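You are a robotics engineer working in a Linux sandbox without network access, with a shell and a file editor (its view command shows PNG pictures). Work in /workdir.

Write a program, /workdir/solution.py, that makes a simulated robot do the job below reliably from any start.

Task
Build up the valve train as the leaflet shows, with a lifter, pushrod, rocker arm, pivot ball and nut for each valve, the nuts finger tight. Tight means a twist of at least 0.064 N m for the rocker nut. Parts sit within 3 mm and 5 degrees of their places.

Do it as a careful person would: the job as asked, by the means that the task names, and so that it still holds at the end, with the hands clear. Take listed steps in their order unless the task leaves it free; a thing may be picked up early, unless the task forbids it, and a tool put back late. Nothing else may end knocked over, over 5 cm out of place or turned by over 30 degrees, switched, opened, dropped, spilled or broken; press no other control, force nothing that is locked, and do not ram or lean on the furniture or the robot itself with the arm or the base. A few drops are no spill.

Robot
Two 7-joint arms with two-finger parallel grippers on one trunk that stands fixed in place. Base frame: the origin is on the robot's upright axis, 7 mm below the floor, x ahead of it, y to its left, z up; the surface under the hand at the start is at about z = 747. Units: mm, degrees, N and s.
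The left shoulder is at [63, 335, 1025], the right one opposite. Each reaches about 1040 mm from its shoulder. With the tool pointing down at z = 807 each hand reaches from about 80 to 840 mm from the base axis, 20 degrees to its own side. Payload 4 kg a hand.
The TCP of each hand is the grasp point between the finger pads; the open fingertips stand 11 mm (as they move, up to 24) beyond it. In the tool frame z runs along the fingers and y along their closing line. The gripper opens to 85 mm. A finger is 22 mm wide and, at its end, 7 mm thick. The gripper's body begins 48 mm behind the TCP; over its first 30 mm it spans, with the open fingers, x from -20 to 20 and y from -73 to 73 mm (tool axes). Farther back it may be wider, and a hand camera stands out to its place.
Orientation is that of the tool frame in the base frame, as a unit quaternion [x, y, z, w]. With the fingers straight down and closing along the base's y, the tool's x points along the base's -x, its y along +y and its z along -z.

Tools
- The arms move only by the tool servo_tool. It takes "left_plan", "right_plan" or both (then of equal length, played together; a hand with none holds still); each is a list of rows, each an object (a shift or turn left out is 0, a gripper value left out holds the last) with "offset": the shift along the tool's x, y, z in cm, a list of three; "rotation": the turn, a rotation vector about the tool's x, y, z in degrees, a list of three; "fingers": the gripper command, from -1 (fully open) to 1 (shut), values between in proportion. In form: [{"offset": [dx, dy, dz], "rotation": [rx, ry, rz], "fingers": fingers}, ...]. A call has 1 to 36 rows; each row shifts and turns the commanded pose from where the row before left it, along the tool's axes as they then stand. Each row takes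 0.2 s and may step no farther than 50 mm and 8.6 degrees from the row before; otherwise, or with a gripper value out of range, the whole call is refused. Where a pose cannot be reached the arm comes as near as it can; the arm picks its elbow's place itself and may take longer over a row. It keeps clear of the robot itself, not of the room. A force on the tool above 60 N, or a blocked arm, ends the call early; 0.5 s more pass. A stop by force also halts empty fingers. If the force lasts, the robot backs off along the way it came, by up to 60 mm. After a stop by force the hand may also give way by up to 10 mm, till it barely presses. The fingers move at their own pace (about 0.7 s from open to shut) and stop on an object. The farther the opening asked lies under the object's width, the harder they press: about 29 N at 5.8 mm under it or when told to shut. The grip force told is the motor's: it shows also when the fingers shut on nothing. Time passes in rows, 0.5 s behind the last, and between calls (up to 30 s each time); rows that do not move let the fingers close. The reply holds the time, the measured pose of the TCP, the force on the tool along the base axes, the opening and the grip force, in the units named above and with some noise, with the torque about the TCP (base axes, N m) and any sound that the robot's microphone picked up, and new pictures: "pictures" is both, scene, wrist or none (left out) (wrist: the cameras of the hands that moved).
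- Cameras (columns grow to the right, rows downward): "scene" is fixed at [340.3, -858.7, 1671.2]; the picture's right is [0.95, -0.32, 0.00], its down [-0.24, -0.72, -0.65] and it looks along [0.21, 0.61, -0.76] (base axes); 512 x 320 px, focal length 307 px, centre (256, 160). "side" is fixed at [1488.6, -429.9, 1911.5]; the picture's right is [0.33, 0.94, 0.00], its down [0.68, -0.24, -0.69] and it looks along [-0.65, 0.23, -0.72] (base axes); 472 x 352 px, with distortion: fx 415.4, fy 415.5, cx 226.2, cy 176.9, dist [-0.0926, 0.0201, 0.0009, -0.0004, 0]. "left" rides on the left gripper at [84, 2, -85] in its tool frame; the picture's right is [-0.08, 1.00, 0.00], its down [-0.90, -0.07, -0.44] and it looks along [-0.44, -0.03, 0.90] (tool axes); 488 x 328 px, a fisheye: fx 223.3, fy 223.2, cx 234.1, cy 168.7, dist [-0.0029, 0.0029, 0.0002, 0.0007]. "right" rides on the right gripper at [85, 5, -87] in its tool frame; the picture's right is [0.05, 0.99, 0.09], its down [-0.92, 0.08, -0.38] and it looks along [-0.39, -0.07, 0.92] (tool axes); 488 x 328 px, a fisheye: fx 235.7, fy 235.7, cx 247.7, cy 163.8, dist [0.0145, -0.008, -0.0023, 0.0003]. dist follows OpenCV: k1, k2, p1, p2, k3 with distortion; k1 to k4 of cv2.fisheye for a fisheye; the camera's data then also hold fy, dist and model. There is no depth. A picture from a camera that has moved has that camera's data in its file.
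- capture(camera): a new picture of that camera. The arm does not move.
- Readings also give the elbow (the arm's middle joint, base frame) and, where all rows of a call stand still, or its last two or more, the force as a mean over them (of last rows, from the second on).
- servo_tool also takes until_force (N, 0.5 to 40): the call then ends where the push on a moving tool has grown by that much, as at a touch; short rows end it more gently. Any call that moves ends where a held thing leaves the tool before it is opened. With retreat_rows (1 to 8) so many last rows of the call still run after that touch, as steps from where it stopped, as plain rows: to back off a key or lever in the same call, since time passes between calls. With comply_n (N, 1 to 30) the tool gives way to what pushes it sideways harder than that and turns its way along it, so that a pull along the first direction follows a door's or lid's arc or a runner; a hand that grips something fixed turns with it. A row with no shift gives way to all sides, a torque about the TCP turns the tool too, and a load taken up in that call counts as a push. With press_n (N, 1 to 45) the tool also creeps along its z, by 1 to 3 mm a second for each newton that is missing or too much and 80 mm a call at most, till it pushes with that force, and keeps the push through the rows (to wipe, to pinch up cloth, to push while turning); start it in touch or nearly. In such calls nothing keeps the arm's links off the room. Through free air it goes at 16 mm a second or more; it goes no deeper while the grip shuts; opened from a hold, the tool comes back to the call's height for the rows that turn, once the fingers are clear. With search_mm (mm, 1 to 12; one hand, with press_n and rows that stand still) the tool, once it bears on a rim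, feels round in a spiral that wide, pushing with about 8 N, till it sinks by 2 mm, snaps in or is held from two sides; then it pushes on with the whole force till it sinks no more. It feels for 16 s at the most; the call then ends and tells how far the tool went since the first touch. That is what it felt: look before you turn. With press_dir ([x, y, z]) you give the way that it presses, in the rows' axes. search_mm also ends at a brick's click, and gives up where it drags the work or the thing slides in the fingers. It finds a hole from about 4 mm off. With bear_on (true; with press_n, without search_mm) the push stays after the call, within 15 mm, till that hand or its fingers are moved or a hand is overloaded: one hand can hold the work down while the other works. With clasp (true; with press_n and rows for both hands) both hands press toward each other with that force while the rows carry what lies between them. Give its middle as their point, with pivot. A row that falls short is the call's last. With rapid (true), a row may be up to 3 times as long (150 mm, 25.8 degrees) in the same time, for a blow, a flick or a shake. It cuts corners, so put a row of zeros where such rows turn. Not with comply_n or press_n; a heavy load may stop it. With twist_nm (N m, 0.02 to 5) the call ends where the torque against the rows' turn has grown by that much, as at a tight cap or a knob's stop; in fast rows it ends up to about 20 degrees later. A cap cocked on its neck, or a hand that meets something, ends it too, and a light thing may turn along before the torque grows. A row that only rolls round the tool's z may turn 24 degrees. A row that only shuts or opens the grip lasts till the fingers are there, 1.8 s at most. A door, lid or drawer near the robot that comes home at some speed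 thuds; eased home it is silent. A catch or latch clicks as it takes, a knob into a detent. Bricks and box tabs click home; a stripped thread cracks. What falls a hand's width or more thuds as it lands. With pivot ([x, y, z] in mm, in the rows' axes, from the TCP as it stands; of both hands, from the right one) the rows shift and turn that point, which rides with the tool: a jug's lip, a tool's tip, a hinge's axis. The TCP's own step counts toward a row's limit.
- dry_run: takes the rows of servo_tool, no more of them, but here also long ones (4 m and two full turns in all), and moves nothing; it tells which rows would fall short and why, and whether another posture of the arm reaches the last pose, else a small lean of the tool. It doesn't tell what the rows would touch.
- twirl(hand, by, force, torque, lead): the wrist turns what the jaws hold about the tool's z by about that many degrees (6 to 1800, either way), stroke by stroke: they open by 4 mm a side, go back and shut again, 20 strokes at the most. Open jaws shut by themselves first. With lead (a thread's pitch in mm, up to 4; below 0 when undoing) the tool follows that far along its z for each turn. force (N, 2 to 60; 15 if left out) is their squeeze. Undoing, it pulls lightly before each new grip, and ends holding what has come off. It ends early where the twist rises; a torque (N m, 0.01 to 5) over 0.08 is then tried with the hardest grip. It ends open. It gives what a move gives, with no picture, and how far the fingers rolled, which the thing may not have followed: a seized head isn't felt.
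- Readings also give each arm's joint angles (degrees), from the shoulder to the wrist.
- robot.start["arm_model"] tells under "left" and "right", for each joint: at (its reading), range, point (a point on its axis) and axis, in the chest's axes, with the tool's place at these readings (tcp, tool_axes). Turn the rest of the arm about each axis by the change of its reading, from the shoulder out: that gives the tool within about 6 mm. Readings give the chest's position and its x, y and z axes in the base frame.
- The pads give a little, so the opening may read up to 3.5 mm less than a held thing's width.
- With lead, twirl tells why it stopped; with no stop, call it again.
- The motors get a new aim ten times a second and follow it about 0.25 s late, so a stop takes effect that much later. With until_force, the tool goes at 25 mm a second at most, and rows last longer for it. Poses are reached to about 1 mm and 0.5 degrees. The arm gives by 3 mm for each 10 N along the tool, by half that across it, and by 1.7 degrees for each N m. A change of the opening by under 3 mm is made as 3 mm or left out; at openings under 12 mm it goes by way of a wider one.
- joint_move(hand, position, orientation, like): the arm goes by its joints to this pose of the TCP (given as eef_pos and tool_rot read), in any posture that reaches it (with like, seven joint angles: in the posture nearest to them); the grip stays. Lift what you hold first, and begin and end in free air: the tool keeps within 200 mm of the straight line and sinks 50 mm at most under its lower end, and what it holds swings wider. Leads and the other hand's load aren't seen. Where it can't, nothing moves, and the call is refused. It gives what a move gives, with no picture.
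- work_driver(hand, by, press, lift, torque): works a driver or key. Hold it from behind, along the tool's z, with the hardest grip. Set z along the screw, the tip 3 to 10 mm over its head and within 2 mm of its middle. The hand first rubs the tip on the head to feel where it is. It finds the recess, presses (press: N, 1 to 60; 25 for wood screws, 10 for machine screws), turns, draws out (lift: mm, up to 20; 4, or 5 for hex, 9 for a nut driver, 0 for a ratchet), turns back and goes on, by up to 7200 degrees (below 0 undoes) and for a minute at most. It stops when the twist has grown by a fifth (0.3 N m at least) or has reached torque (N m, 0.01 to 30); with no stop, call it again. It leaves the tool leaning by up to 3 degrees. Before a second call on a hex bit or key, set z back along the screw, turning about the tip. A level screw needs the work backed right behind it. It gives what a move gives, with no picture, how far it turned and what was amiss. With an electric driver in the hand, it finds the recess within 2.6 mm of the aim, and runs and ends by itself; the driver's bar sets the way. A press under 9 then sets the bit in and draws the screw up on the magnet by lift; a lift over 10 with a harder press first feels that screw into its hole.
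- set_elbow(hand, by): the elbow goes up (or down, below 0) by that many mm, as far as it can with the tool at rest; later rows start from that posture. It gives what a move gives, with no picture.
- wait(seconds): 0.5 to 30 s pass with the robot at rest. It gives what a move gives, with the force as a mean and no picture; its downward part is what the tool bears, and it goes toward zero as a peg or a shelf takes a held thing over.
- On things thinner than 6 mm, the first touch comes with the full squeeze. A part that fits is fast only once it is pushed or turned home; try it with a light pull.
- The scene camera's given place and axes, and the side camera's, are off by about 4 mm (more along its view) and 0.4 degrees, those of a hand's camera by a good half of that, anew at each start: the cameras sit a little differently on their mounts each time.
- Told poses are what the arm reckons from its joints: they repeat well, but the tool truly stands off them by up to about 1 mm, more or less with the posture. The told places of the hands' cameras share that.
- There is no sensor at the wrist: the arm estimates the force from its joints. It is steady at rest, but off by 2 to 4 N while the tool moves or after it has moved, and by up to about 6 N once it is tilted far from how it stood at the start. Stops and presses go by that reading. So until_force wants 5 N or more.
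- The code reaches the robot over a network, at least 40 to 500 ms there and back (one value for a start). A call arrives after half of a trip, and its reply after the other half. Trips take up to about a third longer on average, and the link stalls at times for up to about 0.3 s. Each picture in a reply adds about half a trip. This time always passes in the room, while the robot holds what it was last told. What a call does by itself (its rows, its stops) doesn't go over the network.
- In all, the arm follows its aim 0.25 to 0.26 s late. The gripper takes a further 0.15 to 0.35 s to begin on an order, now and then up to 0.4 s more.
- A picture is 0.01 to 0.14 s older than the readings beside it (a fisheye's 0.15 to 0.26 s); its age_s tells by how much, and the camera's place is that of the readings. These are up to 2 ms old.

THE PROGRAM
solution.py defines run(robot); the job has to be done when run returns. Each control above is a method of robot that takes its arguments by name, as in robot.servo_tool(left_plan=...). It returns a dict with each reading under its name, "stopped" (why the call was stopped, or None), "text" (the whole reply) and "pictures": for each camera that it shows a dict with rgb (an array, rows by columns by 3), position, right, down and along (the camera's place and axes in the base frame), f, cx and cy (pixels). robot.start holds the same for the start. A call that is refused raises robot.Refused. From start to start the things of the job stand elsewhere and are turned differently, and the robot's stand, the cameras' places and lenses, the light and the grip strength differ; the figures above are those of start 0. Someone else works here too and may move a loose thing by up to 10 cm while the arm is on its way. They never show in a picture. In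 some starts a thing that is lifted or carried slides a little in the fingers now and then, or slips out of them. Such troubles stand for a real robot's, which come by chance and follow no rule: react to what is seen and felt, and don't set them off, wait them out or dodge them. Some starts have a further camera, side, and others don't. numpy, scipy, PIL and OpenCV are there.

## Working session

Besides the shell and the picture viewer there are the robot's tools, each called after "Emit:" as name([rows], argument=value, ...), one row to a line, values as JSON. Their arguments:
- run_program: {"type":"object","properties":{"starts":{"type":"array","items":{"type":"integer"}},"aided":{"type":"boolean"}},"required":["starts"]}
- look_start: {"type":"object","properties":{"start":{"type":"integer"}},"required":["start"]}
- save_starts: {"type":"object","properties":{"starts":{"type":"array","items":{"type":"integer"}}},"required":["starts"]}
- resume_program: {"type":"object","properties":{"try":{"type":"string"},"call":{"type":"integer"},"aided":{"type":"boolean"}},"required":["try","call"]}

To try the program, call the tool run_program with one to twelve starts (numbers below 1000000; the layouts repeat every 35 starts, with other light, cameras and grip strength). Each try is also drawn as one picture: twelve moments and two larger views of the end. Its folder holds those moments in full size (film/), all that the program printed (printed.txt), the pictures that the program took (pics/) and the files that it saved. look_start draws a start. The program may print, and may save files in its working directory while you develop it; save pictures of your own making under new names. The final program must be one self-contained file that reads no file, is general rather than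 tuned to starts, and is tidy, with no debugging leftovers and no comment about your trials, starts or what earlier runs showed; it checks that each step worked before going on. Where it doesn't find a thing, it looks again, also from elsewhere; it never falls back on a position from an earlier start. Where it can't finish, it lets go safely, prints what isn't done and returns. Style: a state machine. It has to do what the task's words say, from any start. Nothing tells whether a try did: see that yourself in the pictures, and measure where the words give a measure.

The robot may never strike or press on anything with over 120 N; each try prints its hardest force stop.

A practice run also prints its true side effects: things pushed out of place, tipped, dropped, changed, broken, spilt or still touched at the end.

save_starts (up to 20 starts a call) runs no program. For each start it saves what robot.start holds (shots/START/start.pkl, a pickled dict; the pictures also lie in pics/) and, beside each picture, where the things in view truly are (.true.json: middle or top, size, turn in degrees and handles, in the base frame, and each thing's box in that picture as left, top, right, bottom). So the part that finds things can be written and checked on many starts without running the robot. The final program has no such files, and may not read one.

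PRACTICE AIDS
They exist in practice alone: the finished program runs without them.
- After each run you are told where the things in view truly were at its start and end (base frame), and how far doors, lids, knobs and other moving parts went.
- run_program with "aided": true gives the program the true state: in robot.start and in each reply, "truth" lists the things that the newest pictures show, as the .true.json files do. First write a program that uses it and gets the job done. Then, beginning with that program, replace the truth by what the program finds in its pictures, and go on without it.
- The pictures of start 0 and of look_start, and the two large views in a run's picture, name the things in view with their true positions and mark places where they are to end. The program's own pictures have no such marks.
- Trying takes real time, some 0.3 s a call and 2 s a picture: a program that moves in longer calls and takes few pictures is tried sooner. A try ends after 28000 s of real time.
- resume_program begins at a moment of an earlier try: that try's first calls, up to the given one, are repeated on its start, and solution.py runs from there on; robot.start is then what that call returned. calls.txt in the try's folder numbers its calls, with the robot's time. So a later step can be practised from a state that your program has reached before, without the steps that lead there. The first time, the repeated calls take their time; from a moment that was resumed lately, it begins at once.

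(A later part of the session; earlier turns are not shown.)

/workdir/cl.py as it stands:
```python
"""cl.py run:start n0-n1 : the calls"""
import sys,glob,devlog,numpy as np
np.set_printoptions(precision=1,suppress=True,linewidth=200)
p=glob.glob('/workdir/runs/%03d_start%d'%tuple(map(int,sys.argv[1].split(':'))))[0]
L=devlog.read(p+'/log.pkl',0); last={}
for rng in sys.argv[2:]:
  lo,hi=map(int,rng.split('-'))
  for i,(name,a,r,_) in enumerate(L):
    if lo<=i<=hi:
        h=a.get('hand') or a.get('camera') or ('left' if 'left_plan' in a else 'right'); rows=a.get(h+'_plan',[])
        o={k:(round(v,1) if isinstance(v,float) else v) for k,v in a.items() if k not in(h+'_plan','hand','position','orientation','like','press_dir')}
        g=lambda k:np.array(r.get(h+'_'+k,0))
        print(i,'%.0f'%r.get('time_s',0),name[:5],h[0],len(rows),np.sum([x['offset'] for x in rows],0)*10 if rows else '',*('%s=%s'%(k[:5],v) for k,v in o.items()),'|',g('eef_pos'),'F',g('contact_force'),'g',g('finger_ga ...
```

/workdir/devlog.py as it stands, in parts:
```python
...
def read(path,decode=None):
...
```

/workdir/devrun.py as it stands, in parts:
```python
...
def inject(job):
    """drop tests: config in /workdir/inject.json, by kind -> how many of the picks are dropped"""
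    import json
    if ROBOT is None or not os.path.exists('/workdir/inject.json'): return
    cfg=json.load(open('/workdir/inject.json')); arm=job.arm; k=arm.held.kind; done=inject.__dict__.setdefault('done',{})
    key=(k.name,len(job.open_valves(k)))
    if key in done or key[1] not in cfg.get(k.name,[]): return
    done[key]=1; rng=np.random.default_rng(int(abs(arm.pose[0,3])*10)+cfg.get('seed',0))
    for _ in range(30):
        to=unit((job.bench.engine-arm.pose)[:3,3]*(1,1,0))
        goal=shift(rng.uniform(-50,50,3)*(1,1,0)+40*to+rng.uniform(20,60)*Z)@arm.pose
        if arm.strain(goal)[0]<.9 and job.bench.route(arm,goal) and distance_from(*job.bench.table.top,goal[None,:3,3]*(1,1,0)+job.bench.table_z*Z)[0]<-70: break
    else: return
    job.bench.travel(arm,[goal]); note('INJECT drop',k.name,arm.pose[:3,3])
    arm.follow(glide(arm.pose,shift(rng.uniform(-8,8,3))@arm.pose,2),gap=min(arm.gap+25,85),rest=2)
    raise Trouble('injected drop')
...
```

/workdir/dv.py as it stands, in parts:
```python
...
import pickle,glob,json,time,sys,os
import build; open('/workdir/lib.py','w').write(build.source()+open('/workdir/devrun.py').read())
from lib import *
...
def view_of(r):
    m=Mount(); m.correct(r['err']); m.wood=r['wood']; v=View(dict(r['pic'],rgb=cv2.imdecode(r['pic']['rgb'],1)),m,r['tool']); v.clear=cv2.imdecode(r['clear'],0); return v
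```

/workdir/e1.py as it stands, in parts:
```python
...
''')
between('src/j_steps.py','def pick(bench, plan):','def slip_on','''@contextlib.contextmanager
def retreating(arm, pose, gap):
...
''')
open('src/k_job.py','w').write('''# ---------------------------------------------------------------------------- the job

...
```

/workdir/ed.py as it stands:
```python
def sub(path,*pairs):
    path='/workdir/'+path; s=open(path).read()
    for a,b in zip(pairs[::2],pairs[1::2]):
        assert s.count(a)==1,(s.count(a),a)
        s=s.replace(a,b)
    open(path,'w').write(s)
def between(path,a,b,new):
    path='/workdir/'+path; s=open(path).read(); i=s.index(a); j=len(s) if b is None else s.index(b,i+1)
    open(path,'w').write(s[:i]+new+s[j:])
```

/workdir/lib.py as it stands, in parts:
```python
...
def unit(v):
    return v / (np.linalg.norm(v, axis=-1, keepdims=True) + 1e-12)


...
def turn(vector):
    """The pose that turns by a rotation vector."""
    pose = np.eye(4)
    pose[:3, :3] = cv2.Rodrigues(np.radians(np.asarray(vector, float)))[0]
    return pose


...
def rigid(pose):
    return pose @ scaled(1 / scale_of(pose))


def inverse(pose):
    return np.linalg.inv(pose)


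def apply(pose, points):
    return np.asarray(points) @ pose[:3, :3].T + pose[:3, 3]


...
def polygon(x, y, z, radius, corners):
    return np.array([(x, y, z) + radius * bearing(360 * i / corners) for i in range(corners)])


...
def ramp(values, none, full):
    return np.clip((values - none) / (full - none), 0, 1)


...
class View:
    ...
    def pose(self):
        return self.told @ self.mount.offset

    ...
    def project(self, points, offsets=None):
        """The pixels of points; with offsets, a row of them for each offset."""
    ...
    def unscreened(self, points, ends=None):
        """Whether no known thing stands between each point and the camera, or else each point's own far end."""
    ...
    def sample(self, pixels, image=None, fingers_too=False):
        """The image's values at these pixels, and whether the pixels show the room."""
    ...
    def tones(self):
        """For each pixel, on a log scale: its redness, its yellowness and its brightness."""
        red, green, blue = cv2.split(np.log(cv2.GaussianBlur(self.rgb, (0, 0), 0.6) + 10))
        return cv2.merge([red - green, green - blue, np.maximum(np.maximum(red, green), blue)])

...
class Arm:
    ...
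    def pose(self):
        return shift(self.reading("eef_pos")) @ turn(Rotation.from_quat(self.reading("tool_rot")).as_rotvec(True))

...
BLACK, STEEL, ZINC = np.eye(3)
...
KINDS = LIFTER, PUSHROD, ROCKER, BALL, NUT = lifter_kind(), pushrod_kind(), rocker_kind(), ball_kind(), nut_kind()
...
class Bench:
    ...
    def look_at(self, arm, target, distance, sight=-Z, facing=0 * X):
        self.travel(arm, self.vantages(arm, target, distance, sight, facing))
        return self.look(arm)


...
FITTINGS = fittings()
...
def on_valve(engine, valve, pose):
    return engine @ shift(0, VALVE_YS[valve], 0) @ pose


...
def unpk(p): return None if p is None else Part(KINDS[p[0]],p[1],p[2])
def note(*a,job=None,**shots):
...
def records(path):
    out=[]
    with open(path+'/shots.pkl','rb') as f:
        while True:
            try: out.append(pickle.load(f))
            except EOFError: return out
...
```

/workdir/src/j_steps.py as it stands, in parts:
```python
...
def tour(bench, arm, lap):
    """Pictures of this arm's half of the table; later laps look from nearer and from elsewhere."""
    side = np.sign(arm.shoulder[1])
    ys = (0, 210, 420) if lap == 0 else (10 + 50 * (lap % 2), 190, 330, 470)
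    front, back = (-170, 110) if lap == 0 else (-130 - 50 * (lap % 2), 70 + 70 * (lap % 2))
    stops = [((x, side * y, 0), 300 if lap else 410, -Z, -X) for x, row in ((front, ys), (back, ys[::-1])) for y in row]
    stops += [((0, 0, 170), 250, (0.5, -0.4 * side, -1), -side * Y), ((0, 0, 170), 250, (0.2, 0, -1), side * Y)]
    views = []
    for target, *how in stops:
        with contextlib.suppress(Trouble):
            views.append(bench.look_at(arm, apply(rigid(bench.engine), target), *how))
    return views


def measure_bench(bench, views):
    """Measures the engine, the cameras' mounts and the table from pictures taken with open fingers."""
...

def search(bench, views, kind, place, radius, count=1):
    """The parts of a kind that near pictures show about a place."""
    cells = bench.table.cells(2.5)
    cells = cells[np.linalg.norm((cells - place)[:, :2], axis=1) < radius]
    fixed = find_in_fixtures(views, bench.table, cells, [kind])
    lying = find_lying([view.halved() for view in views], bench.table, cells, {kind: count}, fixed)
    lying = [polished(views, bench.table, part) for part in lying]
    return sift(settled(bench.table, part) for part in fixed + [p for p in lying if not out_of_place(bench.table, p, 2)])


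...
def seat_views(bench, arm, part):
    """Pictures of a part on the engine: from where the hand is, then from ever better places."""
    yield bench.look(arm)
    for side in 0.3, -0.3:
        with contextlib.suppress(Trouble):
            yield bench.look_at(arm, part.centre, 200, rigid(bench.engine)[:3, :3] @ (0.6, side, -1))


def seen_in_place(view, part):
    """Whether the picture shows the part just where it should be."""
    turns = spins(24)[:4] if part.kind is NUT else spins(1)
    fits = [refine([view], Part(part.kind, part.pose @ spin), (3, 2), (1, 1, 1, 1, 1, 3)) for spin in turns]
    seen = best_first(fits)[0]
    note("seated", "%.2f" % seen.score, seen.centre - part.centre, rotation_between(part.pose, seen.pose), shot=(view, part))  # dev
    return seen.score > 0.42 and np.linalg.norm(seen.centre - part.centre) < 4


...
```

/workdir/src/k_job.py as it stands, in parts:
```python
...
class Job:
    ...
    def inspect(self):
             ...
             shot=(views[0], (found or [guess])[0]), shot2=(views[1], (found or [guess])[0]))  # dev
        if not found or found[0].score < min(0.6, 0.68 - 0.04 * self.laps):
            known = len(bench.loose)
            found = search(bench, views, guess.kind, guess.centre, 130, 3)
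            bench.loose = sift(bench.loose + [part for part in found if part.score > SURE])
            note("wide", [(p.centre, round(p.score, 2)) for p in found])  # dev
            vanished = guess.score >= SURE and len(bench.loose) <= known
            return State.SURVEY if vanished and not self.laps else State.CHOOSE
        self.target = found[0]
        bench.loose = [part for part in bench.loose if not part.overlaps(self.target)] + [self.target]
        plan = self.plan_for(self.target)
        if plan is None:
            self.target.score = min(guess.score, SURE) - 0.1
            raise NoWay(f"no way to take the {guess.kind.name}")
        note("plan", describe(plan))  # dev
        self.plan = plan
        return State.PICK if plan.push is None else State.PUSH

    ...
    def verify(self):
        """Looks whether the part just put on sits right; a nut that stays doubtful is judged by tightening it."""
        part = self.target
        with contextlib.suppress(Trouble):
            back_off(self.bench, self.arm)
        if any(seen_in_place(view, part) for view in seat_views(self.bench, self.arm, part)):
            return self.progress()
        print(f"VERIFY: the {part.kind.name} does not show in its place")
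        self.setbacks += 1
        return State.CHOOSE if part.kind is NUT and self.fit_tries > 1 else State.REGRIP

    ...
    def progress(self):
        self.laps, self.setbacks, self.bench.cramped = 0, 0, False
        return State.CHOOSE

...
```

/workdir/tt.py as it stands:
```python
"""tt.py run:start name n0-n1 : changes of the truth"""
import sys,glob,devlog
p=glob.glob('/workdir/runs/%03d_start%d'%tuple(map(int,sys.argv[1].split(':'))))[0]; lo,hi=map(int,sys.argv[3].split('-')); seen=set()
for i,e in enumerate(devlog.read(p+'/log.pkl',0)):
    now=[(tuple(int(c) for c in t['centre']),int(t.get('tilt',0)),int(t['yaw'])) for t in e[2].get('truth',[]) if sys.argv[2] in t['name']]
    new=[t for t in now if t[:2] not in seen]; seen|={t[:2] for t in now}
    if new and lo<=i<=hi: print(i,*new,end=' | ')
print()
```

```bash
cd /workdir && cat src/g_finding.py
```

```text
# ---------------------------------------------------------------------------- finding parts

SURE, LIKELY, DOUBTFUL = 0.7, 0.5, 0.33


def best_first(parts):
    return sorted(parts, key=lambda part: -part.score)


def of_kind(kind, parts):
    return [part for part in parts if part.kind is kind]


def evidence(view, kind, pose, offsets):
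    """How well the edges and the finish of a part fit the picture at each offset, and how much that counts.

    Bright steel only looks its own colour where it mirrors the ceiling.
    """
    eye = apply(inverse(pose), view.eye)
    points, tangents = kind.shape.outline(eye)
    along = np.subtract(*view.project(apply(pose, [points + tangents, points])))
    length = np.linalg.norm(along, axis=1) + 1e-6
    across = np.float32([along[:, 1] ** 2 - along[:, 0] ** 2, -2 * along.prod(1)] / length ** 2)
    points = apply(pose, points)
    grain, shown = view.sample(view.project(points, offsets), view.grain)
    if len(offsets) == 1:
        shown &= view.unscreened(points + offsets)
    fit = (grain[..., 0] * across[0] + grain[..., 1] * across[1]) * shown
    lengthwise = length * (0.5 + 0.45 * unit(across @ length) @ across)
    edges = [fit @ share / (shown @ share + 0.3) for share in (lengthwise, length - lengthwise)]
    edges = np.average(np.sort(edges, axis=0), axis=0, weights=(1, 3) if kind is PUSHROD else (13, 7))
    marks, normals, finishes = apply(pose, kind.spots[:, :3]), kind.spots[:, 3:6], kind.spots[:, 6:]
    squareness = normals @ unit(eye)
    mirrored = (2 * squareness[:, None] * normals - unit(eye)) @ rigid(pose)[:3, :3].T
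    facing = np.where(normals.any(1), ramp(squareness, 0.6, 0.9), 1)
    shiny = (finishes @ STEEL > 0) & (facing > 0)
    facing[shiny] *= ramp(mirrored[shiny, 2], 0.1, 0.5)
    if np.ptp(offsets, axis=0).max() < 15:
        facing[shiny] *= view.unscreened(*(marks[shiny] + offsets.mean(0) + far * mirrored[shiny] for far in (2, 300)))
    found, clear = view.sample(view.project(marks, offsets), view.finishes)
    finish = (np.minimum(np.einsum("ijk,jk->ij", found, finishes), 1) * clear @ facing + 0.2) / (clear @ facing + 0.5)
    return edges, finish, shown.mean(1) ** 3 * (330 / np.linalg.norm(eye)) ** 2 * 330 * length.mean() / view.focal[0]


def likeness(views, kind, pose, offsets=np.zeros((1, 3)), open_to=1.0):
    """How much the views look like this part at each offset, from about 0 to 1."""
    edges, finish, weights = np.moveaxis([evidence(view, kind, pose, offsets) for view in views], 1, 0)
    weights = weights * open_to
    weights /= weights.sum(0) + 0.08
    return (edges * weights).sum(0) * (0.3 + 0.7 * (finish * weights).sum(0)) / kind.clarity


def best_views(views, points, count):
    """The nearest views that show the points."""
    def merit(view):
        shown = view.sample(view.project(points))[1]
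        shown[shown] = view.unscreened(points[shown])
        return shown.mean() / np.linalg.norm(view.eye - points.mean(0)) ** 2

    rated = sorted(((merit(view), i) for i, view in enumerate(views)), reverse=True)
    return [views[i] for value, i in rated[:count] if value > 0]


def refine(views, part, reaches, leeway=(5, 5, 3, 8, 8, 20)):
    """The part, moved onto its edges in the pictures."""
    def place(values):
        return shift(values[:3]) @ turn_about(part.centre, values[3:]) @ part.pose

    def sights(values):
        pose = place(values)
        return [(view, part.kind.shape, camera @ pose) for view, camera in zip(views, cameras)]

    cameras = [inverse(view.pose) for view in views]
    pose = place(align(sights, np.zeros(6), leeway, reaches))
    return Part(part.kind, pose, likeness(views, part.kind, pose)[0])


def marked_cells(views, table, cells, height, images):
    """The cells over which, at this height, most of the nearer views show a mark in their images."""
    total, weights = 0, 1e-3
    points, to_engine = cells + height * Z, inverse(table.engine)
    for view, image in zip(views, images):
        values, shown = view.sample(view.project(points), image)
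        shown[shown] = ~ENGINE_BULK.hides(apply(to_engine, points[shown]), apply(to_engine, view.eye))
        weight = shown * (300 / np.linalg.norm(points - view.eye, axis=-1)) ** 4
        total, weights = total + weight * np.minimum(values, 1), weights + weight
    return cells[total > 0.76 * weights]


def promising(views, table, cells, kind, rest):
    """The cells over which edges of unlike direction meet or, for the middle of a pushrod, something black shows."""
    if kind is not PUSHROD:
        return marked_cells(views, table, cells, 8, [4 * view.bustle for view in views])
    images = [cv2.dilate(1.5 * view.finishes @ BLACK, np.ones((5, 5))) for view in views]
    return marked_cells(views, table, cells, -Part(kind, rest).bottom, images)


def guesses(views, table, cells, kind, turns):
    """The best places for a part that lies in one of these turns on one of these cells, best first."""
    found = []
    tiles = np.unique(cells[:, :2] // 90, axis=0, return_inverse=True)[1].ravel()
    for tile in np.unique(tiles):
        places = cells[tiles == tile]
        middle = places.mean(0)
        near = best_views(views, places[::5] + 10 * Z, 3)
        open_to = np.array([view.unscreened(places + 20 * Z) for view in near]) + 0.2
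        for rest in turns if near else ():
            pose = rest @ scaled(scale_of(table.engine))
            pose = shift(middle - apply(pose, kind.shape.corners)[:, 2].min() * Z) @ pose
            scores = likeness(near, kind, pose, places - middle, open_to)
            found += [Part(kind, shift(places[i] - middle) @ pose, scores[i])
                      for i in np.argsort(-scores)[:12] if scores[i] > 0.15]
    return best_first(found)


def firm_up(views, guess):
    """The best fit of a part near a guess."""
    def best_among(part, offsets, costs):
        scores = likeness(views, part.kind, part.pose, offsets) - costs
        return refine(views, Part(part.kind, shift(offsets[scores.argmax()]) @ part.pose), (2, 1.5, 1.5))

    views = best_views(views, guess.core + 5 * Z, 6)
    if not views:
        return Part(guess.kind, guess.pose)
    around = box((-2.4, -1.2, 0, 1.2, 2.4), (-2.4, -1.2, 0, 1.2, 2.4), (-4, 0, 4))
    part = best_among(guess, around, 0.01 * np.abs(around[:, 2]))
    if part.kind is PUSHROD and not part.upright:
        part = best_among(part, np.arange(-25, 25)[:, None] * part.pose[:3, 2], 0)
    return part


def sunk(table, part):
    """How deep the part lies in the ground; negative if it floats."""
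    skin = apply(part.pose, np.vstack([part.kind.shape.corners, part.kind.shape.edges[:, :3]]))
    return (table.ground(skin + 1.5 * unit(part.centre - skin)) - skin)[:, 2].max()


def polished(views, table, part):
    """The best fit of the part as it is, end for end, upside down, or propped on something."""
    def merit(fit):
        explained = sum(len(fit.kind.shape.outline(apply(inverse(fit.pose), view.eye))[0]) for view in views)
        return (fit.score + 0.04 * bool(flips) * fit.pose[2, 2] - 0.03 * max(sunk(table, fit) - 2, 0)) * explained ** 0.4

    def propped(tilt):
        tilted = Part(part.kind, turn_about(part.centre, tilt) @ part.pose)
        return firm_up(views, Part(part.kind, shift(max(sunk(table, tilted), 0) * Z) @ tilted.pose))

    flips = {LIFTER: [Y], BALL: [Y], ROCKER: [X, Y, Z]}.get(part.kind, [])
    for _ in range(3):
        part = max((firm_up(views, Part(part.kind, part.pose @ turn(180 * axis))) for axis in (0 * Z, *flips)), key=merit)
        other = max(map(propped, polygon(0, 0, 0, 70 / part.kind.shape.high.max() ** 0.5, 8)), key=merit)
        if merit(other) < 1.05 * merit(part):
            break
        part = other
    return part


def settled(table, part):
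    """The part, set square on the ground if it is seen to lie nearly so."""
    pose = part.pose
    if part.kind in (LIFTER, PUSHROD, BALL):
        pose = frame(part.centre, np.cross(Z, pose[:3, 2] + 1e-6 * X), pose[:3, 2]) @ scaled(scale_of(pose))
    ups = np.vstack([Z, -Z, polygon(0, 0, 0, 1, 6 if part.kind is NUT else 4)]) @ rigid(pose)[:3, :3].T
    up = ups[ups[:, 2].argmax()]
    if angle_between(up, Z) < 120 / part.kind.shape.high.max() - 1.5:
        pose = turn_about(part.centre, angle_between(up, Z) * unit(np.cross(up, Z))) @ pose
    depth = sunk(table, Part(part.kind, pose))
    return Part(part.kind, shift(depth * (depth > -3) * Z) @ pose, part.score - 0.05 * max(depth - 3, 0))


def out_of_place(table, part, depth):
    """Whether the part would lie inside the engine, or is one of the bolt heads, which look like pivot balls."""
    at_bolt = np.linalg.norm((apply(table.engine, BOLTS) - part.centre)[:, :2], axis=1).min() < 10
    return (at_bolt and part.kind is BALL) or distance_from(ENGINE, table.engine, part.core + 2 * Z, 1).min() < -depth


def sift(parts):
    """The best of these parts that do not take up one another's room."""
    kept = []
    for part in best_first(parts):
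        if not any(part.overlaps(other) for other in kept):
            kept.append(part)
    return kept


def find_kind(views, table, cells, kind, turns, count, known):
    """Parts of one kind; each place gets a few tries before the next is looked at."""
    found, tries = [], {}
    for guess in guesses(views, table, cells, kind, turns):
        place = next((other for other in tries if guess.overlaps(other)), guess)
        if tries.get(place, 0) >= 3 or any(guess.overlaps(other) for other in known if other.score > 0.85):
            continue
        if out_of_place(table, guess, 3.5):
            continue
        if place is guess and len(tries) >= count:
            break
        tries[place] = tries.get(place, 0) + 1
        found.append(firm_up(views, guess))
    return [part for part in found if not out_of_place(table, part, 2)]


def rod_in_sleeve(views, table, foot):
    """The best fit of a pushrod that leans any way in or against a sleeve, where little evidence is needed."""
    def leaning(lean):
        pose = shift(foot) @ turn(lean) @ scaled(scale_of(table.engine)) @ shift(PUSHROD.shape.high * Z)
        scores = likeness(views, PUSHROD, pose, offsets)
        return Part(PUSHROD, shift(offsets[scores.argmax()]) @ pose, scores.max())

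    views = best_views(views, foot + box((0,), (0,), (50, 90, 130)), 5) or views
    offsets = box(np.arange(-12, 13, 1.5), np.arange(-12, 13, 1.5), (0,))
    leans = np.vstack([0 * Z, *(polygon(0, 0, 0, 2.5 * step, 6 * step) for step in (1, 2, 3))])
    rods = [refine(views, rod, (3, 2, 1.5), (2, 2, 0.01, 3, 3, 0.01)) for rod in best_first(map(leaning, leans))[:5]]
    rod = best_first(rods)[0]
    return replace(rod, score=1.6 * rod.score)


def ball_at_bolt(views, table, bolt):
    """The best fit of a pivot ball at this bolt; only a hunch unless it shows higher than the bolt's washer."""
    ball = Part(BALL, table.engine @ shift(bolt + BALL.shape.high * Z))
    views, offsets = best_views(views, ball.core, 6) or views, box(range(-12, 13), range(-12, 13), (0,))
    raised, flush = (likeness(views, BALL, ball.pose, offsets - depth * Z) for depth in (0, 8))
    lead = raised.max() - flush.max()
    return Part(BALL, shift(offsets[raised.argmax()]) @ ball.pose, raised.max() if lead > 0.05 else DOUBTFUL + 0.05 * (1 + lead))


def find_in_fixtures(views, table, cells, wanted):
    """The pushrods that stand in sleeves and the pivot balls that lie at bolts, on these cells."""
    def sought(kind, point):
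        return kind in wanted and np.any(np.abs(cells - point).max(1) < 5)

    found = [rod_in_sleeve(views, table, foot) for foot in table.sleeves if sought(PUSHROD, foot)]
    found += [ball_at_bolt(views, table, bolt) for bolt in BOLTS if sought(BALL, apply(table.engine, bolt))]
    return [part for part in found if part.score > DOUBTFUL]


def find_lying(views, table, cells, wanted, known):
    """The other parts on these cells, best first; parts that lie unusually are sought while some are missing."""
    found = list(known)
    for way in range(max(len(kind.rests) for kind in wanted)):
        for kind, count in wanted.items():
            lacking = count - sum(part.kind is kind and part.score > SURE for part in found)
            if lacking > 0 and way < len(kind.rests):
                places = promising(views, table, cells, kind, kind.rests[way][0])
                for part in found:
                    if part.score > 0.85:
                        places = places[distance_from(part.kind.shape, part.pose, places + 6 * Z, 5) > 3]
                found = sift(found + find_kind(views, table, places, kind, kind.rests[way], lacking + 4, found))
    return [part for part in found if part.score > DOUBTFUL and part not in known]


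def blots(views, table, cells, known):
    """The middles of the marks on the bare table and trays that the known parts do not explain."""
    images = [np.minimum(cv2.dilate(1 - view.grounds.sum(2), np.ones((3, 3))), 4 * view.bustle) for view in views]
    cells = marked_cells(views, table, cells[table.plain(cells)], 6, images)
    for part in known:
        cells = cells[distance_from(part.kind.shape, part.pose, cells + 6 * Z, 12) > 10]
    while len(cells):
        apart = np.linalg.norm(cells[:, None] - cells, axis=2)
        apart = apart[(apart < 10).sum(1).argmax()]
        blot, cells = cells[apart < 10], cells[apart > 25]
        if len(blot) < 9:
            return
        for view in best_views(views, blot + 8 * Z, 1):
            if distance_from(*table.clutter, np.linspace(blot[0], view.eye, 40)).min() > 0:
                note("blot", len(blot), blot.mean(0))  # dev
                yield blot.mean(0)


def find_parts(views, table, wanted):
    """All that may be a wanted part anywhere on the table, best first."""
    cells = table.cells(3.5)
    found = find_in_fixtures(views, table, cells, wanted)
    found = sift(found + find_lying(views, table, cells, wanted, found))
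    known = [part for part in found if part.score > LIKELY]
    places = list(itertools.islice(blots(views, table, cells, known), 5))
    for kind, count in wanted.items():
        if sum(part.kind is kind and part.score > SURE for part in known) < count:
            rest = kind.rests[0][0] @ scaled(scale_of(table.engine))
            own = [Part(kind, shift(place) @ rest, LIKELY) for place in places] + of_kind(kind, found)
            found = [part for part in found if part.kind is not kind] + sift(own)
    return best_first(replace(settled(table, part), score=part.score) for part in found)
```

```bash
cd /workdir && python sh.py 22:24 "inspect|hover|over seat|seated" lifter 230-280 200 5; cat sh.py
```

```text
9
"""sh.py run:start[,..] tagregex [kindregex] [n0-n1] [size] [cols] : crops of logged shots"""
from dv import *
import re
a=sys.argv[1:]+[None]*6; ims=[]; size=int(a[4] or 200); lo,hi=map(int,(a[3] or '0-9999').split('-'))
for x in a[0].split(','):
    for r in records(rp(x)):
        if 'pic' in r and re.search(a[1],r['tag']) and re.search(a[2] or '',KINDS[r['part'][0]].name) and lo<=r['n']<=hi:
            v=view_of(r); p=unpk(r['part']); mm=(p.kind.shape.high.max()*1.1+22)*float(os.environ.get('Z',1))
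            items=[] if os.environ.get('RAW') else [(p.kind.shape,p.pose)]+([(ENGINE,r['engine'],(0,0,255))] if r['engine'] is not None else [])
            ims.append(label(draw(v,items,centre=p.centre,half=int(mm*230/np.linalg.norm(v.eye-p.centre)),size=size),'%s %s %d'%(x.split(':')[1],r['tag'][:6],r['n'])))
cv2.imwrite('v/a.png',mont(ims,int(a[5] or min(len(ims),1600//size)))); print(len(ims))
```

View /workdir/v/a.png

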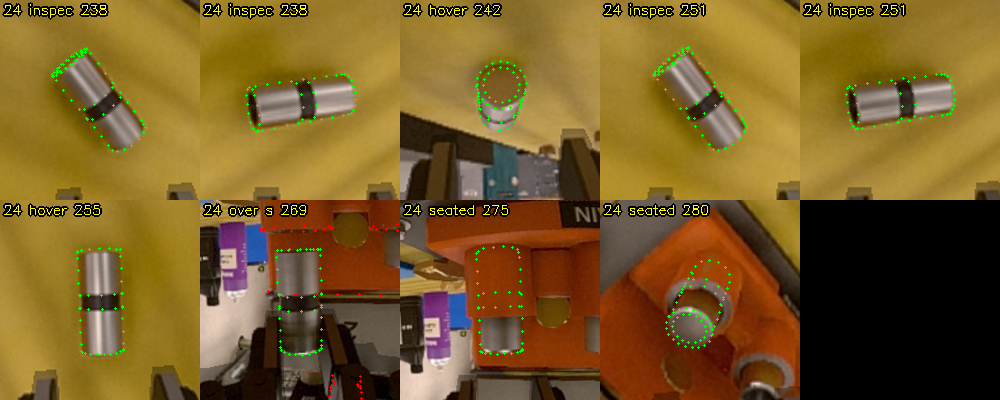

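```bash
cd /workdir && sed -n 1,110p src/c_vision.py; cat devlog.py
```

```text
# ---------------------------------------------------------------------------- pictures


def ramp(values, none, full):
    return np.clip((values - none) / (full - none), 0, 1)


class Mount:
    """How a camera truly sits against its told place, in its own axes, and how it sees the table's colour."""

    def __init__(self):
        self.error, self.offset = np.zeros(6), np.eye(4)
        self.wood = None

    def correct(self, error):
        self.error, self.offset = error, shift(error[:3]) @ turn(error[3:])


class View:
    """A picture with its camera."""

    def __init__(self, picture, mount, tool=None):
        self.rgb = np.asarray(picture["rgb"], np.float32)
        self.picture, self.mount, self.tool = picture, mount, tool
        self.told = frame(picture["position"], picture["down"], picture["along"])
        self.focal = float(picture["f"]), float(picture.get("fy", picture["f"]))
        self.centre = float(picture["cx"]) - 0.5, float(picture["cy"]) - 0.5
        self.fisheye = picture.get("model") == "fisheye"
        self.distortion = [float(k) for k in picture.get("dist", ())][:4 if self.fisheye else 2]
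        rows, columns = np.indices(self.rgb.shape[:2])
        off_axis = np.hypot(columns - self.centre[0], rows - self.centre[1]) / self.focal[0]
        self.lit = (off_axis < (1.06 if self.fisheye else np.inf)).astype(np.uint8)
        self.clear = self.lit.copy()
        self.screens = []

    @property
    def pose(self):
        return self.told @ self.mount.offset

    @property
    def eye(self):
        return self.pose[:3, 3]

    def halved(self):
        """The same view with half the resolution."""
        picture = {name: value / 2 if name in ("f", "fy", "cx", "cy") else value for name, value in self.picture.items()}
        picture["rgb"] = cv2.resize(self.rgb, None, fx=0.5, fy=0.5, interpolation=cv2.INTER_AREA)
        view = View(picture, self.mount, self.tool)
        view.clear, view.screens = self.clear[::2, ::2].copy(), self.screens
        return view

    def lens(self, points):
        """The pixels of points given in the camera's frame."""
        x, y, z = points[..., 0], points[..., 1], points[..., 2]
        radius = np.sqrt(x * x + y * y) + 1e-9
        ideal = np.arctan2(radius, z)
        if not self.fisheye:
            ideal = np.tan(np.minimum(ideal, 1.0))
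        square, bend = ideal * ideal, 0
        for coefficient in self.distortion[::-1]:
            bend = (bend + coefficient) * square
        stretch = ideal * (1 + bend) / radius
        return np.stack([x * stretch * self.focal[0] + self.centre[0], y * stretch * self.focal[1] + self.centre[1]], -1)

    def project(self, points, offsets=None):
        """The pixels of points; with offsets, a row of them for each offset."""
        pose = self.pose
        points = (points - pose[:3, 3]) @ pose[:3, :3]
        if offsets is not None:
            points = np.float32(points.T)[:, None] + np.float32((offsets @ pose[:3, :3]).T)[:, :, None]
            points = np.moveaxis(points, 0, -1)
        return self.lens(points)

    def unscreened(self, points, ends=None):
        """Whether no known thing stands between each point and the camera, or else each point's own far end."""
        free, both = np.ones(len(points), bool), np.vstack([points, self.eye if ends is None else ends])
        for shape, pose in self.screens if len(points) else ():
            local = apply(inverse(pose), both)
            if (local.min(0) < shape.high).all() and (local.max(0) > shape.low).all():
                free &= ~shape.hides(local[:len(points)], local[len(points):])
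        return free

    def sample(self, pixels, image=None, fingers_too=False):
        """The image's values at these pixels, and whether the pixels show the room."""
        image = self.rgb if image is None else image
        shape, count = pixels.shape[:-1], pixels.size // 2
        places = np.zeros((count // 128 + 1, 128, 2), np.float32)
        places.reshape(-1)[:pixels.size] = pixels.ravel()
        values = cv2.remap(image, places, None, cv2.INTER_LINEAR, borderMode=cv2.BORDER_REPLICATE)
        clear = cv2.remap(self.lit if fingers_too else self.clear, places, None, cv2.INTER_NEAREST)
        values = values.reshape(-1, *image.shape[2:])[:count]
        return values.reshape(shape + image.shape[2:]), clear.ravel()[:count].reshape(shape) > 0

    def tones(self):
        """For each pixel, on a log scale: its redness, its yellowness and its brightness."""
        red, green, blue = cv2.split(np.log(cv2.GaussianBlur(self.rgb, (0, 0), 0.6) + 10))
        return cv2.merge([red - green, green - blue, np.maximum(np.maximum(red, green), blue)])

    def grounds(self):
        """Which pixels have the colour of the table, and which that of a tray."""
        (redness, yellowness, brightness), usual = cv2.split(self.tones), self.mount.wood
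        wood = (np.abs(redness - usual[0]) < 0.12) & (yellowness > 0.6 * usual[1]) & (brightness > usual[2] - 0.8)
        tray = (redness < -0.3) & (yellowness < -0.15)
        return cv2.morphologyEx(np.dstack([wood, tray]).astype(np.float32), cv2.MORPH_OPEN, np.ones((3, 3)))

    def finishes(self):
        """How much each pixel looks like black oxide, like steel and like yellow zinc, from 0 to 1."""
"""dev wrapper: logs every reply"""
import pickle,sys,time,cv2,numpy as np,traceback
class Logged:
    def __init__(s,r,old=None):
        s.r=r; s.start=r.start; s.Refused=r.Refused; s.f=open('log.pkl','wb'); s.n=0; s.t=r.start['time_s']
        if old is None: s.put('start',{},r.start)
        else:
            for e in old: pickle.dump(e,s.f)
            s.n=len(old)-1
    def put(s,name,args,rep):
        rep=dict(rep); s.t=rep.get('time_s',s.t)
        rep['pictures']={k:dict(p,rgb=cv2.imencode('.png',np.ascontiguousarray(p['rgb']))[1]) for k,p in rep.get('pictures',{}).items()}
        pickle.dump((name,args,rep,time.time()),s.f); s.f.flush()
    def __getattr__(s,name):
        def f(**a):
            s.n+=1
            try: rep=getattr(s.r,name)(**a)
            except s.Refused as e: s.put(name,a,{'refused':str(e)}); raise
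            s.put(name,a,rep); return rep
        return f
def read(path,decode=None):
    out=[]
    with open(path,'rb') as f:
        while True:
            try: e=pickle.load(f)
            except EOFError: break
            if decode is None or len(out)<decode:
                for p in e[2].get('pictures',{}).values(): p['rgb']=cv2.imdecode(p['rgb'],1)
            out.append(e)
    return out
```

```bash
cd /workdir && sed -n 110,122p src/c_vision.py; cat > ok.py <<'EOF'
"""ok.py RUN : end state by the last truth seen at each seat; slips"""
from dv import *
import re
for d in sorted(glob.glob('/workdir/runs/%03d_start*'%int(sys.argv[1])),key=lambda p:int(p.split('start')[1])):
    L=devlog.read(d+'/log.pkl',0); R=[r for r in records(d) if r['tag']=='state']
    if not R: print(d,'no table'); continue
    E=R[-1]['engine']; bad=[]; worst=0
    for k in KINDS:
        for v in range(4):
            c=on_valve(E,v,FITTINGS[k].seat)[:3,3]; last=None
            for i,e in enumerate(L):
                for t in e[2].get('truth',[]):
                    if k.name in t['name'] and not(k is ROCKER and 'nut' in t['name']) and np.linalg.norm(t['centre']-c)<22: last=(i,t)
            if last is None:
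                if k is not NUT: bad.append(f'{k.name}{v} unseen')
                continue
            off=np.linalg.norm(last[1]['centre']-c); tilt=last[1].get('tilt',0)
            if k in(PUSHROD,NUT): tilt=min(tilt,180-tilt)
            tilt=abs(tilt-16*(k is PUSHROD))
            if k is not NUT and (off>2.6 or tilt>4): bad.append(f'{k.name}{v} @{last[0]} off {off:.1f} tilt {tilt:.0f}')
            elif k is not NUT: worst=max(worst,off)
    slips=[]
    for i,e in enumerate(L):
        if 'left the tool' in str(e[2].get('stopped')):
            h='left' if 'left hand' in e[2]['stopped'] else 'right'; slips.append('%d:%s'%(i,apply(inverse(rigid(E)),e[2][h+'_eef_pos']).round().astype(int)))
    print(d.split('start')[1],'worst %.1f'%worst,bad or 'OK','slips',*slips)
EOF
python ok.py 22; python ok.py 20 | cut -c1-250; python ok.py 18 | sed 's/\[.*slips//' 
```

```text
        """How much each pixel looks like black oxide, like steel and like yellow zinc, from 0 to 1."""
        (redness, yellowness, brightness), usual = cv2.split(self.tones), self.mount.wood
        darkness = np.float32(usual[2]) - brightness
        black = ramp(darkness, 0.6, 1.4)
        steel = ramp(np.hypot(np.minimum(redness - 0.05, 0.3 * redness), yellowness - 0.05), 0.45, 0.15) * ramp(darkness, 1.2, 0.7)
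        zinc = ramp(np.abs(redness - 0.15), 0.4, 0.2) * ramp(yellowness, 0.2, 0.5) * ramp(darkness, 1.6, 1.1)
        return cv2.merge([black, steel, zinc])

    def grain(self):
        """The direction across the edge at each pixel, its angle doubled; near unit length at a clear edge."""
        shade = np.log(cv2.GaussianBlur(self.rgb, (0, 0), 0.7) + 25)
        shade = 2 * shade - shade.mean(2, keepdims=True)
1 worst 1.4 OK slips
13 worst 1.8 OK slips
14 worst 1.9 OK slips 118:[-177  210  108] 581:[-142 -190   81]
18 worst 1.5 OK slips 221:[ 47 329 199] 669:[  38 -210  134] 899:[ -90 -474  157]
19 worst 2.0 OK slips
23 worst 1.5 OK slips
24 worst 2.2 ['lifter0 @870 off 0.9 tilt 180', 'pushrod0 @861 off 5.9 tilt 3', 'rocker arm0 @870 off 10.0 tilt 19', 'pivot ball0 @870 off 8.6 tilt 4'] slips 151:[-154  195   96]
30 worst 1.5 OK slips 221:[-110  182  250]
34 worst 1.7 OK slips
1 worst 1.4 ['pivot ball3 unseen'] slips
6 worst 2.4 ['rocker arm3 @826 off 2.6 tilt 1'] slips 207:[ 30 377 207]
8 worst 1.7 OK slips
13 worst 1.5 OK slips
30 worst 1.6 OK slips 121:[-187  230  107] 336:[-95 175 242] 1426:[-156   85   74]
34 worst 1.8 ['pivot ball3 unseen'] slips
14 worst 1.5  175:[ 98 354 207] 195:[ 47 340 261]
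15 worst 1.6 OK slips
18 worst 2.5 
19 worst 1.5  427:[-114   72  167]
20 worst 1.4 OK slips
22 worst 1.5 OK slips
23 worst 1.6 OK slips
24 worst 0.8  201:[113 336 191]
```

```bash
cd /workdir && python - <<'EOF'
from ed import *
sub('src/g_finding.py','''def settled(table, part):''','''def cup_shows(views, lifter):
    """How clearly the views show a lifter's top as the dark cup and its foot as bright; negative for the reverse."""
    total = 0
    for view, end in itertools.product(views, (1, -1)):
        points = apply(lifter.pose, polygon(0, 0, end * LIFTER.shape.high[2], 3.5, 8))
        finishes, shown = view.sample(view.project(points), view.finishes)
        squareness = ramp(end * unit(lifter.pose[:3, 2]) @ unit(view.eye - points[0]), 0.25, 0.6)
        total += squareness * end * ((2 * finishes @ BLACK - 1) * shown * view.unscreened(points)).mean()
    return total


def settled(table, part):''')
sub('src/j_steps.py','''def search(bench''','''def cup_on_top(bench, arm, lifter, views):
    """The lifter with its ends told apart; one that lies is looked at from both ends."""
    axis = unit(lifter.pose[:3, 2])
    for end in (1, -1) if abs(axis[2]) < 0.7 else ():
        with contextlib.suppress(NoWay):
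            views = [*views, bench.look_at(arm, lifter.centre, 185, end * axis - Z)]
    note("cup", "%.2f" % cup_shows(views, lifter), shot=(views[-1], lifter), shot2=(views[-2], lifter))  # dev
    return lifter if cup_shows(views, lifter) >= 0 else replace(lifter, pose=lifter.pose @ turn(180 * Y))


def search(bench''')
sub('src/k_job.py','''        self.target = found[0]
''','''        self.target = cup_on_top(bench, arm, found[0], views) if guess.kind is LIFTER else found[0]
''')
EOF
cat > t36.py <<'EOF'
from dv import *
out={}
for d in sorted(glob.glob('/workdir/runs/02[02]_*')+glob.glob('/workdir/runs/018_*')):
    R=records(d)
    for r in R:
        if 'pic' in r and r['part'][0]==0 and r['tag'] in('inspect','seated'):
            v=view_of(r); p=unpk(r['part'])
            if r['tag']=='inspect' and p.score<.6: continue
            c=cup_shows([v],p); out.setdefault(r['tag'],[]).append(c)
            if c<.8: print(d[-11:],r['tag'],r['n'],'%.2f'%c,'up %.1f'%p.pose[2,2],'sq %.2f'%(unit(p.pose[:3,2])@unit(v.eye-p.centre)),end=' | ')
print({k:len(v) for k,v in out.items()})
EOF
python t36.py
```

```text
018_start22 inspect 114 0.75 up 1.0 sq 0.96 | 018_start24 inspect 113 0.20 up 1.0 sq 0.90 | 020_start13 inspect 63 0.62 up 1.0 sq 0.90 | 020_start13 seated 133 0.78 up 1.0 sq 0.81 | 020_start30 inspect 60 0.60 up 1.0 sq 0.90 | 020_start30 seated 79 0.72 up 1.0 sq 0.86 | 020_start30 inspect 86 0.64 up 1.0 sq 0.90 | 020_start30 inspect 112 0.75 up 1.0 sq 0.91 | 020_start30 inspect 112 0.74 up 1.0 sq 0.91 | 020_start30 seated 183 -0.72 up 1.0 sq 0.54 | 020_start30 seated 187 -0.77 up 1.0 sq 0.82 | 020_start30 seated 191 -0.88 up 1.0 sq 0.72 | 020_start30 seated 192 0.34 up 1.0 sq 0.75 | 020_start30 seated 193 0.00 up 1.0 sq 0.72 | 020_start30 seated 197 0.28 up 1.0 sq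 0.82 | 020_start30 seated 198 -0.29 up 1.0 sq 0.75 | 020_start30 seated 200 -0.99 up 1.0 sq 0.83 | 020_start30 seated 205 -0.97 up 1.0 sq 0.83 | 020_start30 inspect 210 0.48 up 1.0 sq 0.90 | 020_start30 seated 227 0.32 up 1.0 sq 0.77 | 020_start30 inspect 240 0.58 up 1.0 sq 0.91 | 020_start30 seated 259 0.62 up 1.0 sq 0.74 | 022_start13 inspect 63 0.74 up 1.0 sq 0.91 | 022_start14 seated 180 -0.68 up 1.1 sq 0.55 | 022_start14 seated 183 -0.83 up 1.1 sq 0.83 | 022_start14 seated 187 -0.86 up 1.1 sq 0.84 | 022_start14 seated 190 0.41 up 1.1 sq 0.73 | 022_start14 seated 195 -0.99 up 1.1 sq 0.84 | 022_start14 seated 200 -0.98 up 1.1 sq 0.83 | 022_start14 inspect 206 0.00 up 0.0 sq -0.07 | 022_start14 inspect 206 0.10 up 0.0 sq 0.42 | 022_start24 inspect 114 0.76 up 1.0 sq 0.90 | 022_start24 seated 213 -0.44 up 1.0 sq 0.62 | 022_start24 seated 216 -0.93 up 1.0 sq 0.84 | 022_start24 seated 219 -0.41 up 1.0 sq 0.96 | 022_start24 seated 221 0.38 up 1.0 sq 0.93 | 022_start24 inspect 238 0.00 up -0.0 sq 0.28 | 022_start24 inspect 238 0.00 up -0.0 sq -0.35 | 022_start24 inspect 251 0.00 up 0.0 sq 0.28 | 022_start24 inspect 251 0.00 up 0.0 sq -0.35 | 022_start24 seated 275 0.00 up 1.0 sq 0.05 | 022_start24 seated 280 -0.94 up 1.0 sq 0.83 | 022_start30 inspect 60 0.57 up 1.0 sq 0.91 | 022_start30 inspect 90 0.52 up 1.0 sq 0.90 | 022_start30 seated 111 0.68 up 1.0 sq 0.86 | 022_start30 inspect 118 0.75 up 1.0 sq 0.91 | 022_start30 inspect 118 0.72 up 1.0 sq 0.91 | 022_start30 inspect 145 0.74 up 1.0 sq 0.90 | 022_start30 seated 169 0.74 up 1.0 sq 0.79 | {'inspect': 196, 'seated': 118}
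```

```bash
cd /workdir && python - <<'EOF'
from ed import *
sub('src/g_finding.py','''        finishes, shown = view.sample(view.project(points), view.finishes)
''','''        tones, shown = view.sample(view.project(points), view.tones)
        darkness = view.mount.wood[2] - tones[:, 2] - 0.75
''','''((2 * finishes @ BLACK - 1) * shown''','''(darkness * shown''')
sub('src/j_steps.py','''    return seen.score > 0.42 and np.linalg.norm(seen.centre - part.centre) < 4''','''    right_way_up = part.kind is not LIFTER or cup_shows([view], seen) > 0.1
    return right_way_up and seen.score > 0.42 and np.linalg.norm(seen.centre - part.centre) < 4''')
EOF
sed -i 's/if c<.8/if c<.45/' t36.py; python t36.py
```

```text
018_start24 inspect 113 0.40 up 1.0 sq 0.90 | 020_start30 seated 183 -0.12 up 1.0 sq 0.54 | 020_start30 seated 187 -0.09 up 1.0 sq 0.82 | 020_start30 seated 191 -0.13 up 1.0 sq 0.72 | 020_start30 seated 192 0.39 up 1.0 sq 0.75 | 020_start30 seated 193 0.00 up 1.0 sq 0.72 | 020_start30 seated 197 0.37 up 1.0 sq 0.82 | 020_start30 seated 198 -0.03 up 1.0 sq 0.75 | 020_start30 seated 200 -0.27 up 1.0 sq 0.83 | 020_start30 seated 205 -0.30 up 1.0 sq 0.83 | 020_start30 seated 227 0.38 up 1.0 sq 0.77 | 022_start14 seated 180 -0.08 up 1.1 sq 0.55 | 022_start14 seated 183 -0.24 up 1.1 sq 0.83 | 022_start14 seated 187 -0.13 up 1.1 sq 0.84 | 022_start14 seated 195 -0.31 up 1.1 sq 0.84 | 022_start14 seated 200 -0.37 up 1.1 sq 0.83 | 022_start14 inspect 206 0.00 up 0.0 sq -0.07 | 022_start14 inspect 206 0.10 up 0.0 sq 0.42 | 022_start24 seated 213 -0.07 up 1.0 sq 0.62 | 022_start24 seated 216 -0.31 up 1.0 sq 0.84 | 022_start24 seated 219 0.07 up 1.0 sq 0.96 | 022_start24 inspect 238 0.00 up -0.0 sq 0.28 | 022_start24 inspect 238 0.00 up -0.0 sq -0.35 | 022_start24 inspect 251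 0.00 up 0.0 sq 0.28 | 022_start24 inspect 251 0.00 up 0.0 sq -0.35 | 022_start24 seated 275 0.00 up 1.0 sq 0.05 | 022_start24 seated 280 -0.21 up 1.0 sq 0.83 | {'inspect': 196, 'seated': 118}
```

```bash
cd /workdir && python - <<'EOF'
from ed import *
sub('src/g_finding.py','tones[:, 2] - 0.75','tones[:, 2] - 0.83')
sub('src/j_steps.py','cup_shows([view], seen) > 0.1','cup_shows([view], seen) > 0.05',
'else replace(lifter, pose=lifter.pose @ turn(180 * Y))','else lifter.flipped')
sub('src/f_parts.py','''    @property
    def bottom(self):''','''    @property
    def flipped(self):
        return replace(self, pose=self.pose @ turn(180 * Y))

    @property
    def bottom(self):''')
sub('src/k_job.py','''        if any(seen_in_place(view, part) for view in seat_views(self.bench, self.arm, part)):
            return self.progress()
''','''        views = []
        for view in seat_views(self.bench, self.arm, part):
            if seen_in_place(view, part):
                return self.progress()
            views.append(view)
        if part.kind is LIFTER and cup_shows(views, part) < 0:
            self.plan.part = self.plan.part.flipped
''')
sub('devrun.py','''rng.uniform(-50,50,3)*(1,1,0)+40*to+rng.uniform(20,60)*Z''','''rng.uniform(-60,60,3)*(1,1,0)+rng.uniform(0,120)*to+rng.uniform(30,170)*Z''')
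EOF
cat > t37.py <<'EOF'
from dv import *
for d in sorted(glob.glob('/workdir/runs/022_*')):
    t=[r for r in records(d) if r['tag']=='table'][-1]; c=apply(inverse(rigid(t['engine']))@t['top'][1],t['top'][0]); print(d[-7:],c.min(0).round(),c.max(0).round(),t['engine'][:2,3].round())
EOF
python t37.py; python tt.py 22:14 lifter 116-125;  python tt.py 22:14 ball 578-590; python tt.py 22:18 pushrod 218-230; python tt.py 22:18 'rocker arm' 664-680;python tt.py 22:18 ball 896-910;python tt.py 22:30 pushrod 218-230; ./lg.sh 22:18 290 355 120 | grep -v "found\|blot"
```

```text
_start1 [-248. -593. -195.] [433. 588. 195.] [ 469. -109.]
start13 [-249. -591. -207.] [425. 585. 207.] [687. -13.]
start14 [-247. -591. -215.] [430. 585. 215.] [ 649. -118.]
start18 [-252. -594. -210.] [426. 583. 210.] [518.  -8.]
start19 [-250. -598. -185.] [435. 588. 185.] [541. 100.]
start23 [-252. -595. -190.] [433. 585. 190.] [ 593. -221.]
start24 [-251. -593. -193.] [429. 584. 193.] [ 510. -188.]
start30 [-250. -594. -196.] [427. 584. 196.] [602. -86.]
start34 [-252. -590. -215.] [429. 585. 215.] [ 484. -106.]
117 ((435, 84, 776), 0, 140) | 118 ((442, 118, 751), 90, 1) | 
579 ((664, -248, 764), 0, -48) | 580 ((661, -278, 848), 0, -48) | 581 ((550, -277, 747), 16, -166) | 582 ((553, -282, 745), 0, -166) | 
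221 ((538, 324, 831), 2, -105) | 


219 ((513, 208, 871), 2, -72) | 220 ((513, 209, 900), 2, -72) | 221 ((469, 62, 768), 101, 22) | 222 ((469, 62, 768), 103, 26) | 223 ((529, 162, 829), 1, -71) | 
290 seated -0.09 [ 0. -0.1 0. ] [ 0.3 -0.1 -0.3]
291 seated 0.84 [-0.3 -0.2 -0.4] [ 0.3 -0.3 -0.4]
292 seated -0.03 [ 0. -0.1 -0.1] [ 0.3 0. -0.4]
295 seated -0.02 [-0.1 0.2 0. ] [-0. 0. 0.]
297 seated -0.09 [-0.1 -0. -0.1] [ 0.3 -0.1 -0.4]
298 seated 0.23 [ 0.4 -0.1 0.4] [ 0.2 0.3 -0.2]
300 seated -0.07 [-0.1 0.2 -0. ] [ 0.2 0. -0.2]
303 seated -0.10 [ 0. 0.1 -0. ] [-0.3 0.1 0.3]
314 inspect pushrod [537.5 324. 830.3] 0.96 [(([ 0.1, -0.6, 0. ]), 1.48)]
314 plan l c1 p-5 r1 w8 o15 v0
319 hover [-3.1 4.1 0. ] 0.84
321 touch 127.2 0.0 False
323 gap 8.4 of 8.3 [-1.3 0.3 0.6]
330 in hand [0. 0.] 0.0 0.38
332 foot True [ 1. -0.2 7.6] [-1.3 -0.6 0.8]
334 foot True [-7.9 -0.6 14.4] [-1.8 0.4 1.5]
336 foot True [ 6.8 0. 14.3] [-2.4 1.3 0.8]
338 foot True [-14.1 -0.7 -3.4] [0.1 0. 1. ]
342 seated -0.02 [ 0. -0.1 0. ] [ 0.4 0. -0.5]
344 seated -0.12 [-0. 0.2 0.1] [-0.1 0. 0.1]
346 seated -0.13 [ 0. -0. 0.] [ 0.3 -0.1 -0.4]
VERIFY: the pushrod does not show in its place
346 REGRIP
350 touch 171.9 0.0 False
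352 gap 0.0 of 8.3 [-3.7 2.5 0.6]
REGRIP: the fingers stand 0 mm apart on a part 8 mm wide
354 SURVEY
```

```bash
cd /workdir && python tt.py 22:18 pushrod 300-345; python cl.py 22:18 319-331 | cut -c1-130; python sh.py 22:18 "inspect|hover|over seat" pushrod 310-335 300 4
```

```text
324 ((541, 323, 868), 1, -114) | 325 ((542, 323, 898), 1, -114) | 326 ((551, 323, 1113), 25, -112) | 327 ((402, -103, 1154), 23, 111) | 328 ((404, -105, 909), 4, 112) | 329 ((463, -99, 909), 4, 112) | 330 ((463, -99, 909), 3, 112) | 331 ((464, -100, 908), 4, 112) | 332 ((466, -99, 895), 2, 113) | 333 ((458, -99, 909), 2, 112) | 334 ((458, -99, 902), 2, 112) | 335 ((472, -99, 909), 2, 113) | 336 ((472, -99, 902), 2, 113) | 337 ((452, -100, 909), 2, 112) | 338 ((450, -99, 885), 3, 112) | 339 ((469, -99, 887), 19, 112) | 340 ((317, -146, 750), 90, 83) | 
319 790 servo l 2 [0 0 0] pictu=wrist | [544.6 319.1 957.4] F [-1.5 -0.2 -0.6] g 24.0 
320 791 servo l 1 [-5.2 -1.8  9.2] | [540.6 324.9 949.3] F [-1.8 -0.5  0.8] g 24.0 
321 793 servo l 7 [ 1.  -0.1 31.6] until=8 | [539.1 325.7 917.2] F [-3.1 -1.1  2. ] g 24.0 
322 794 servo l 2 [0.2 0.2 8.4] | [538.6 325.9 909. ] F [-1.5  0.1  0.4] g 24.0 
323 796 servo l 2 [0 0 0] | [538.6 325.9 909.3] F [-1.3  0.3  0.6] g 8.4 
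324 798 servo l 5 [ -2.4  -0.1 -44.1] | [540.  325.2 953.3] F [-1.4  1.  -2.5] g 8.0 
325 799 servo l 2 [ -2.4   0.4 -29.9] | [540.1 325.  984.3] F [-1.4  0.8 -0.8] g 8.0 
326 801 joint l 0  | [ 512.8  325.9 1189.8] F [-0.4 -0.6 -2.5] g 8.0 
327 806 joint l 0  | [ 387.1  -73.2 1234.6] F [-2.9  0.3  0. ] g 8.0 
328 809 joint l 0  | [ 412.7 -104.1  995.2] F [-1.3 -0.4 -1.5] g 8.0 
329 810 servo l 4 [-59.5   0.5  -0.8] | [471.3 -97.9 995.5] F [-1.3  0.  -2.8] g 8.0 
330 811 servo l 2 [0 0 0] pictu=wrist | [471.3 -97.7 995.5] F [-1.4  0.4 -2.3] g 8.0 
331 813 servo l 2 [-0.7 -1.  -0.1] | [472.3 -99.2 994.8] F [-1.4 -0.1 -2.2] g 8.0 
4
```

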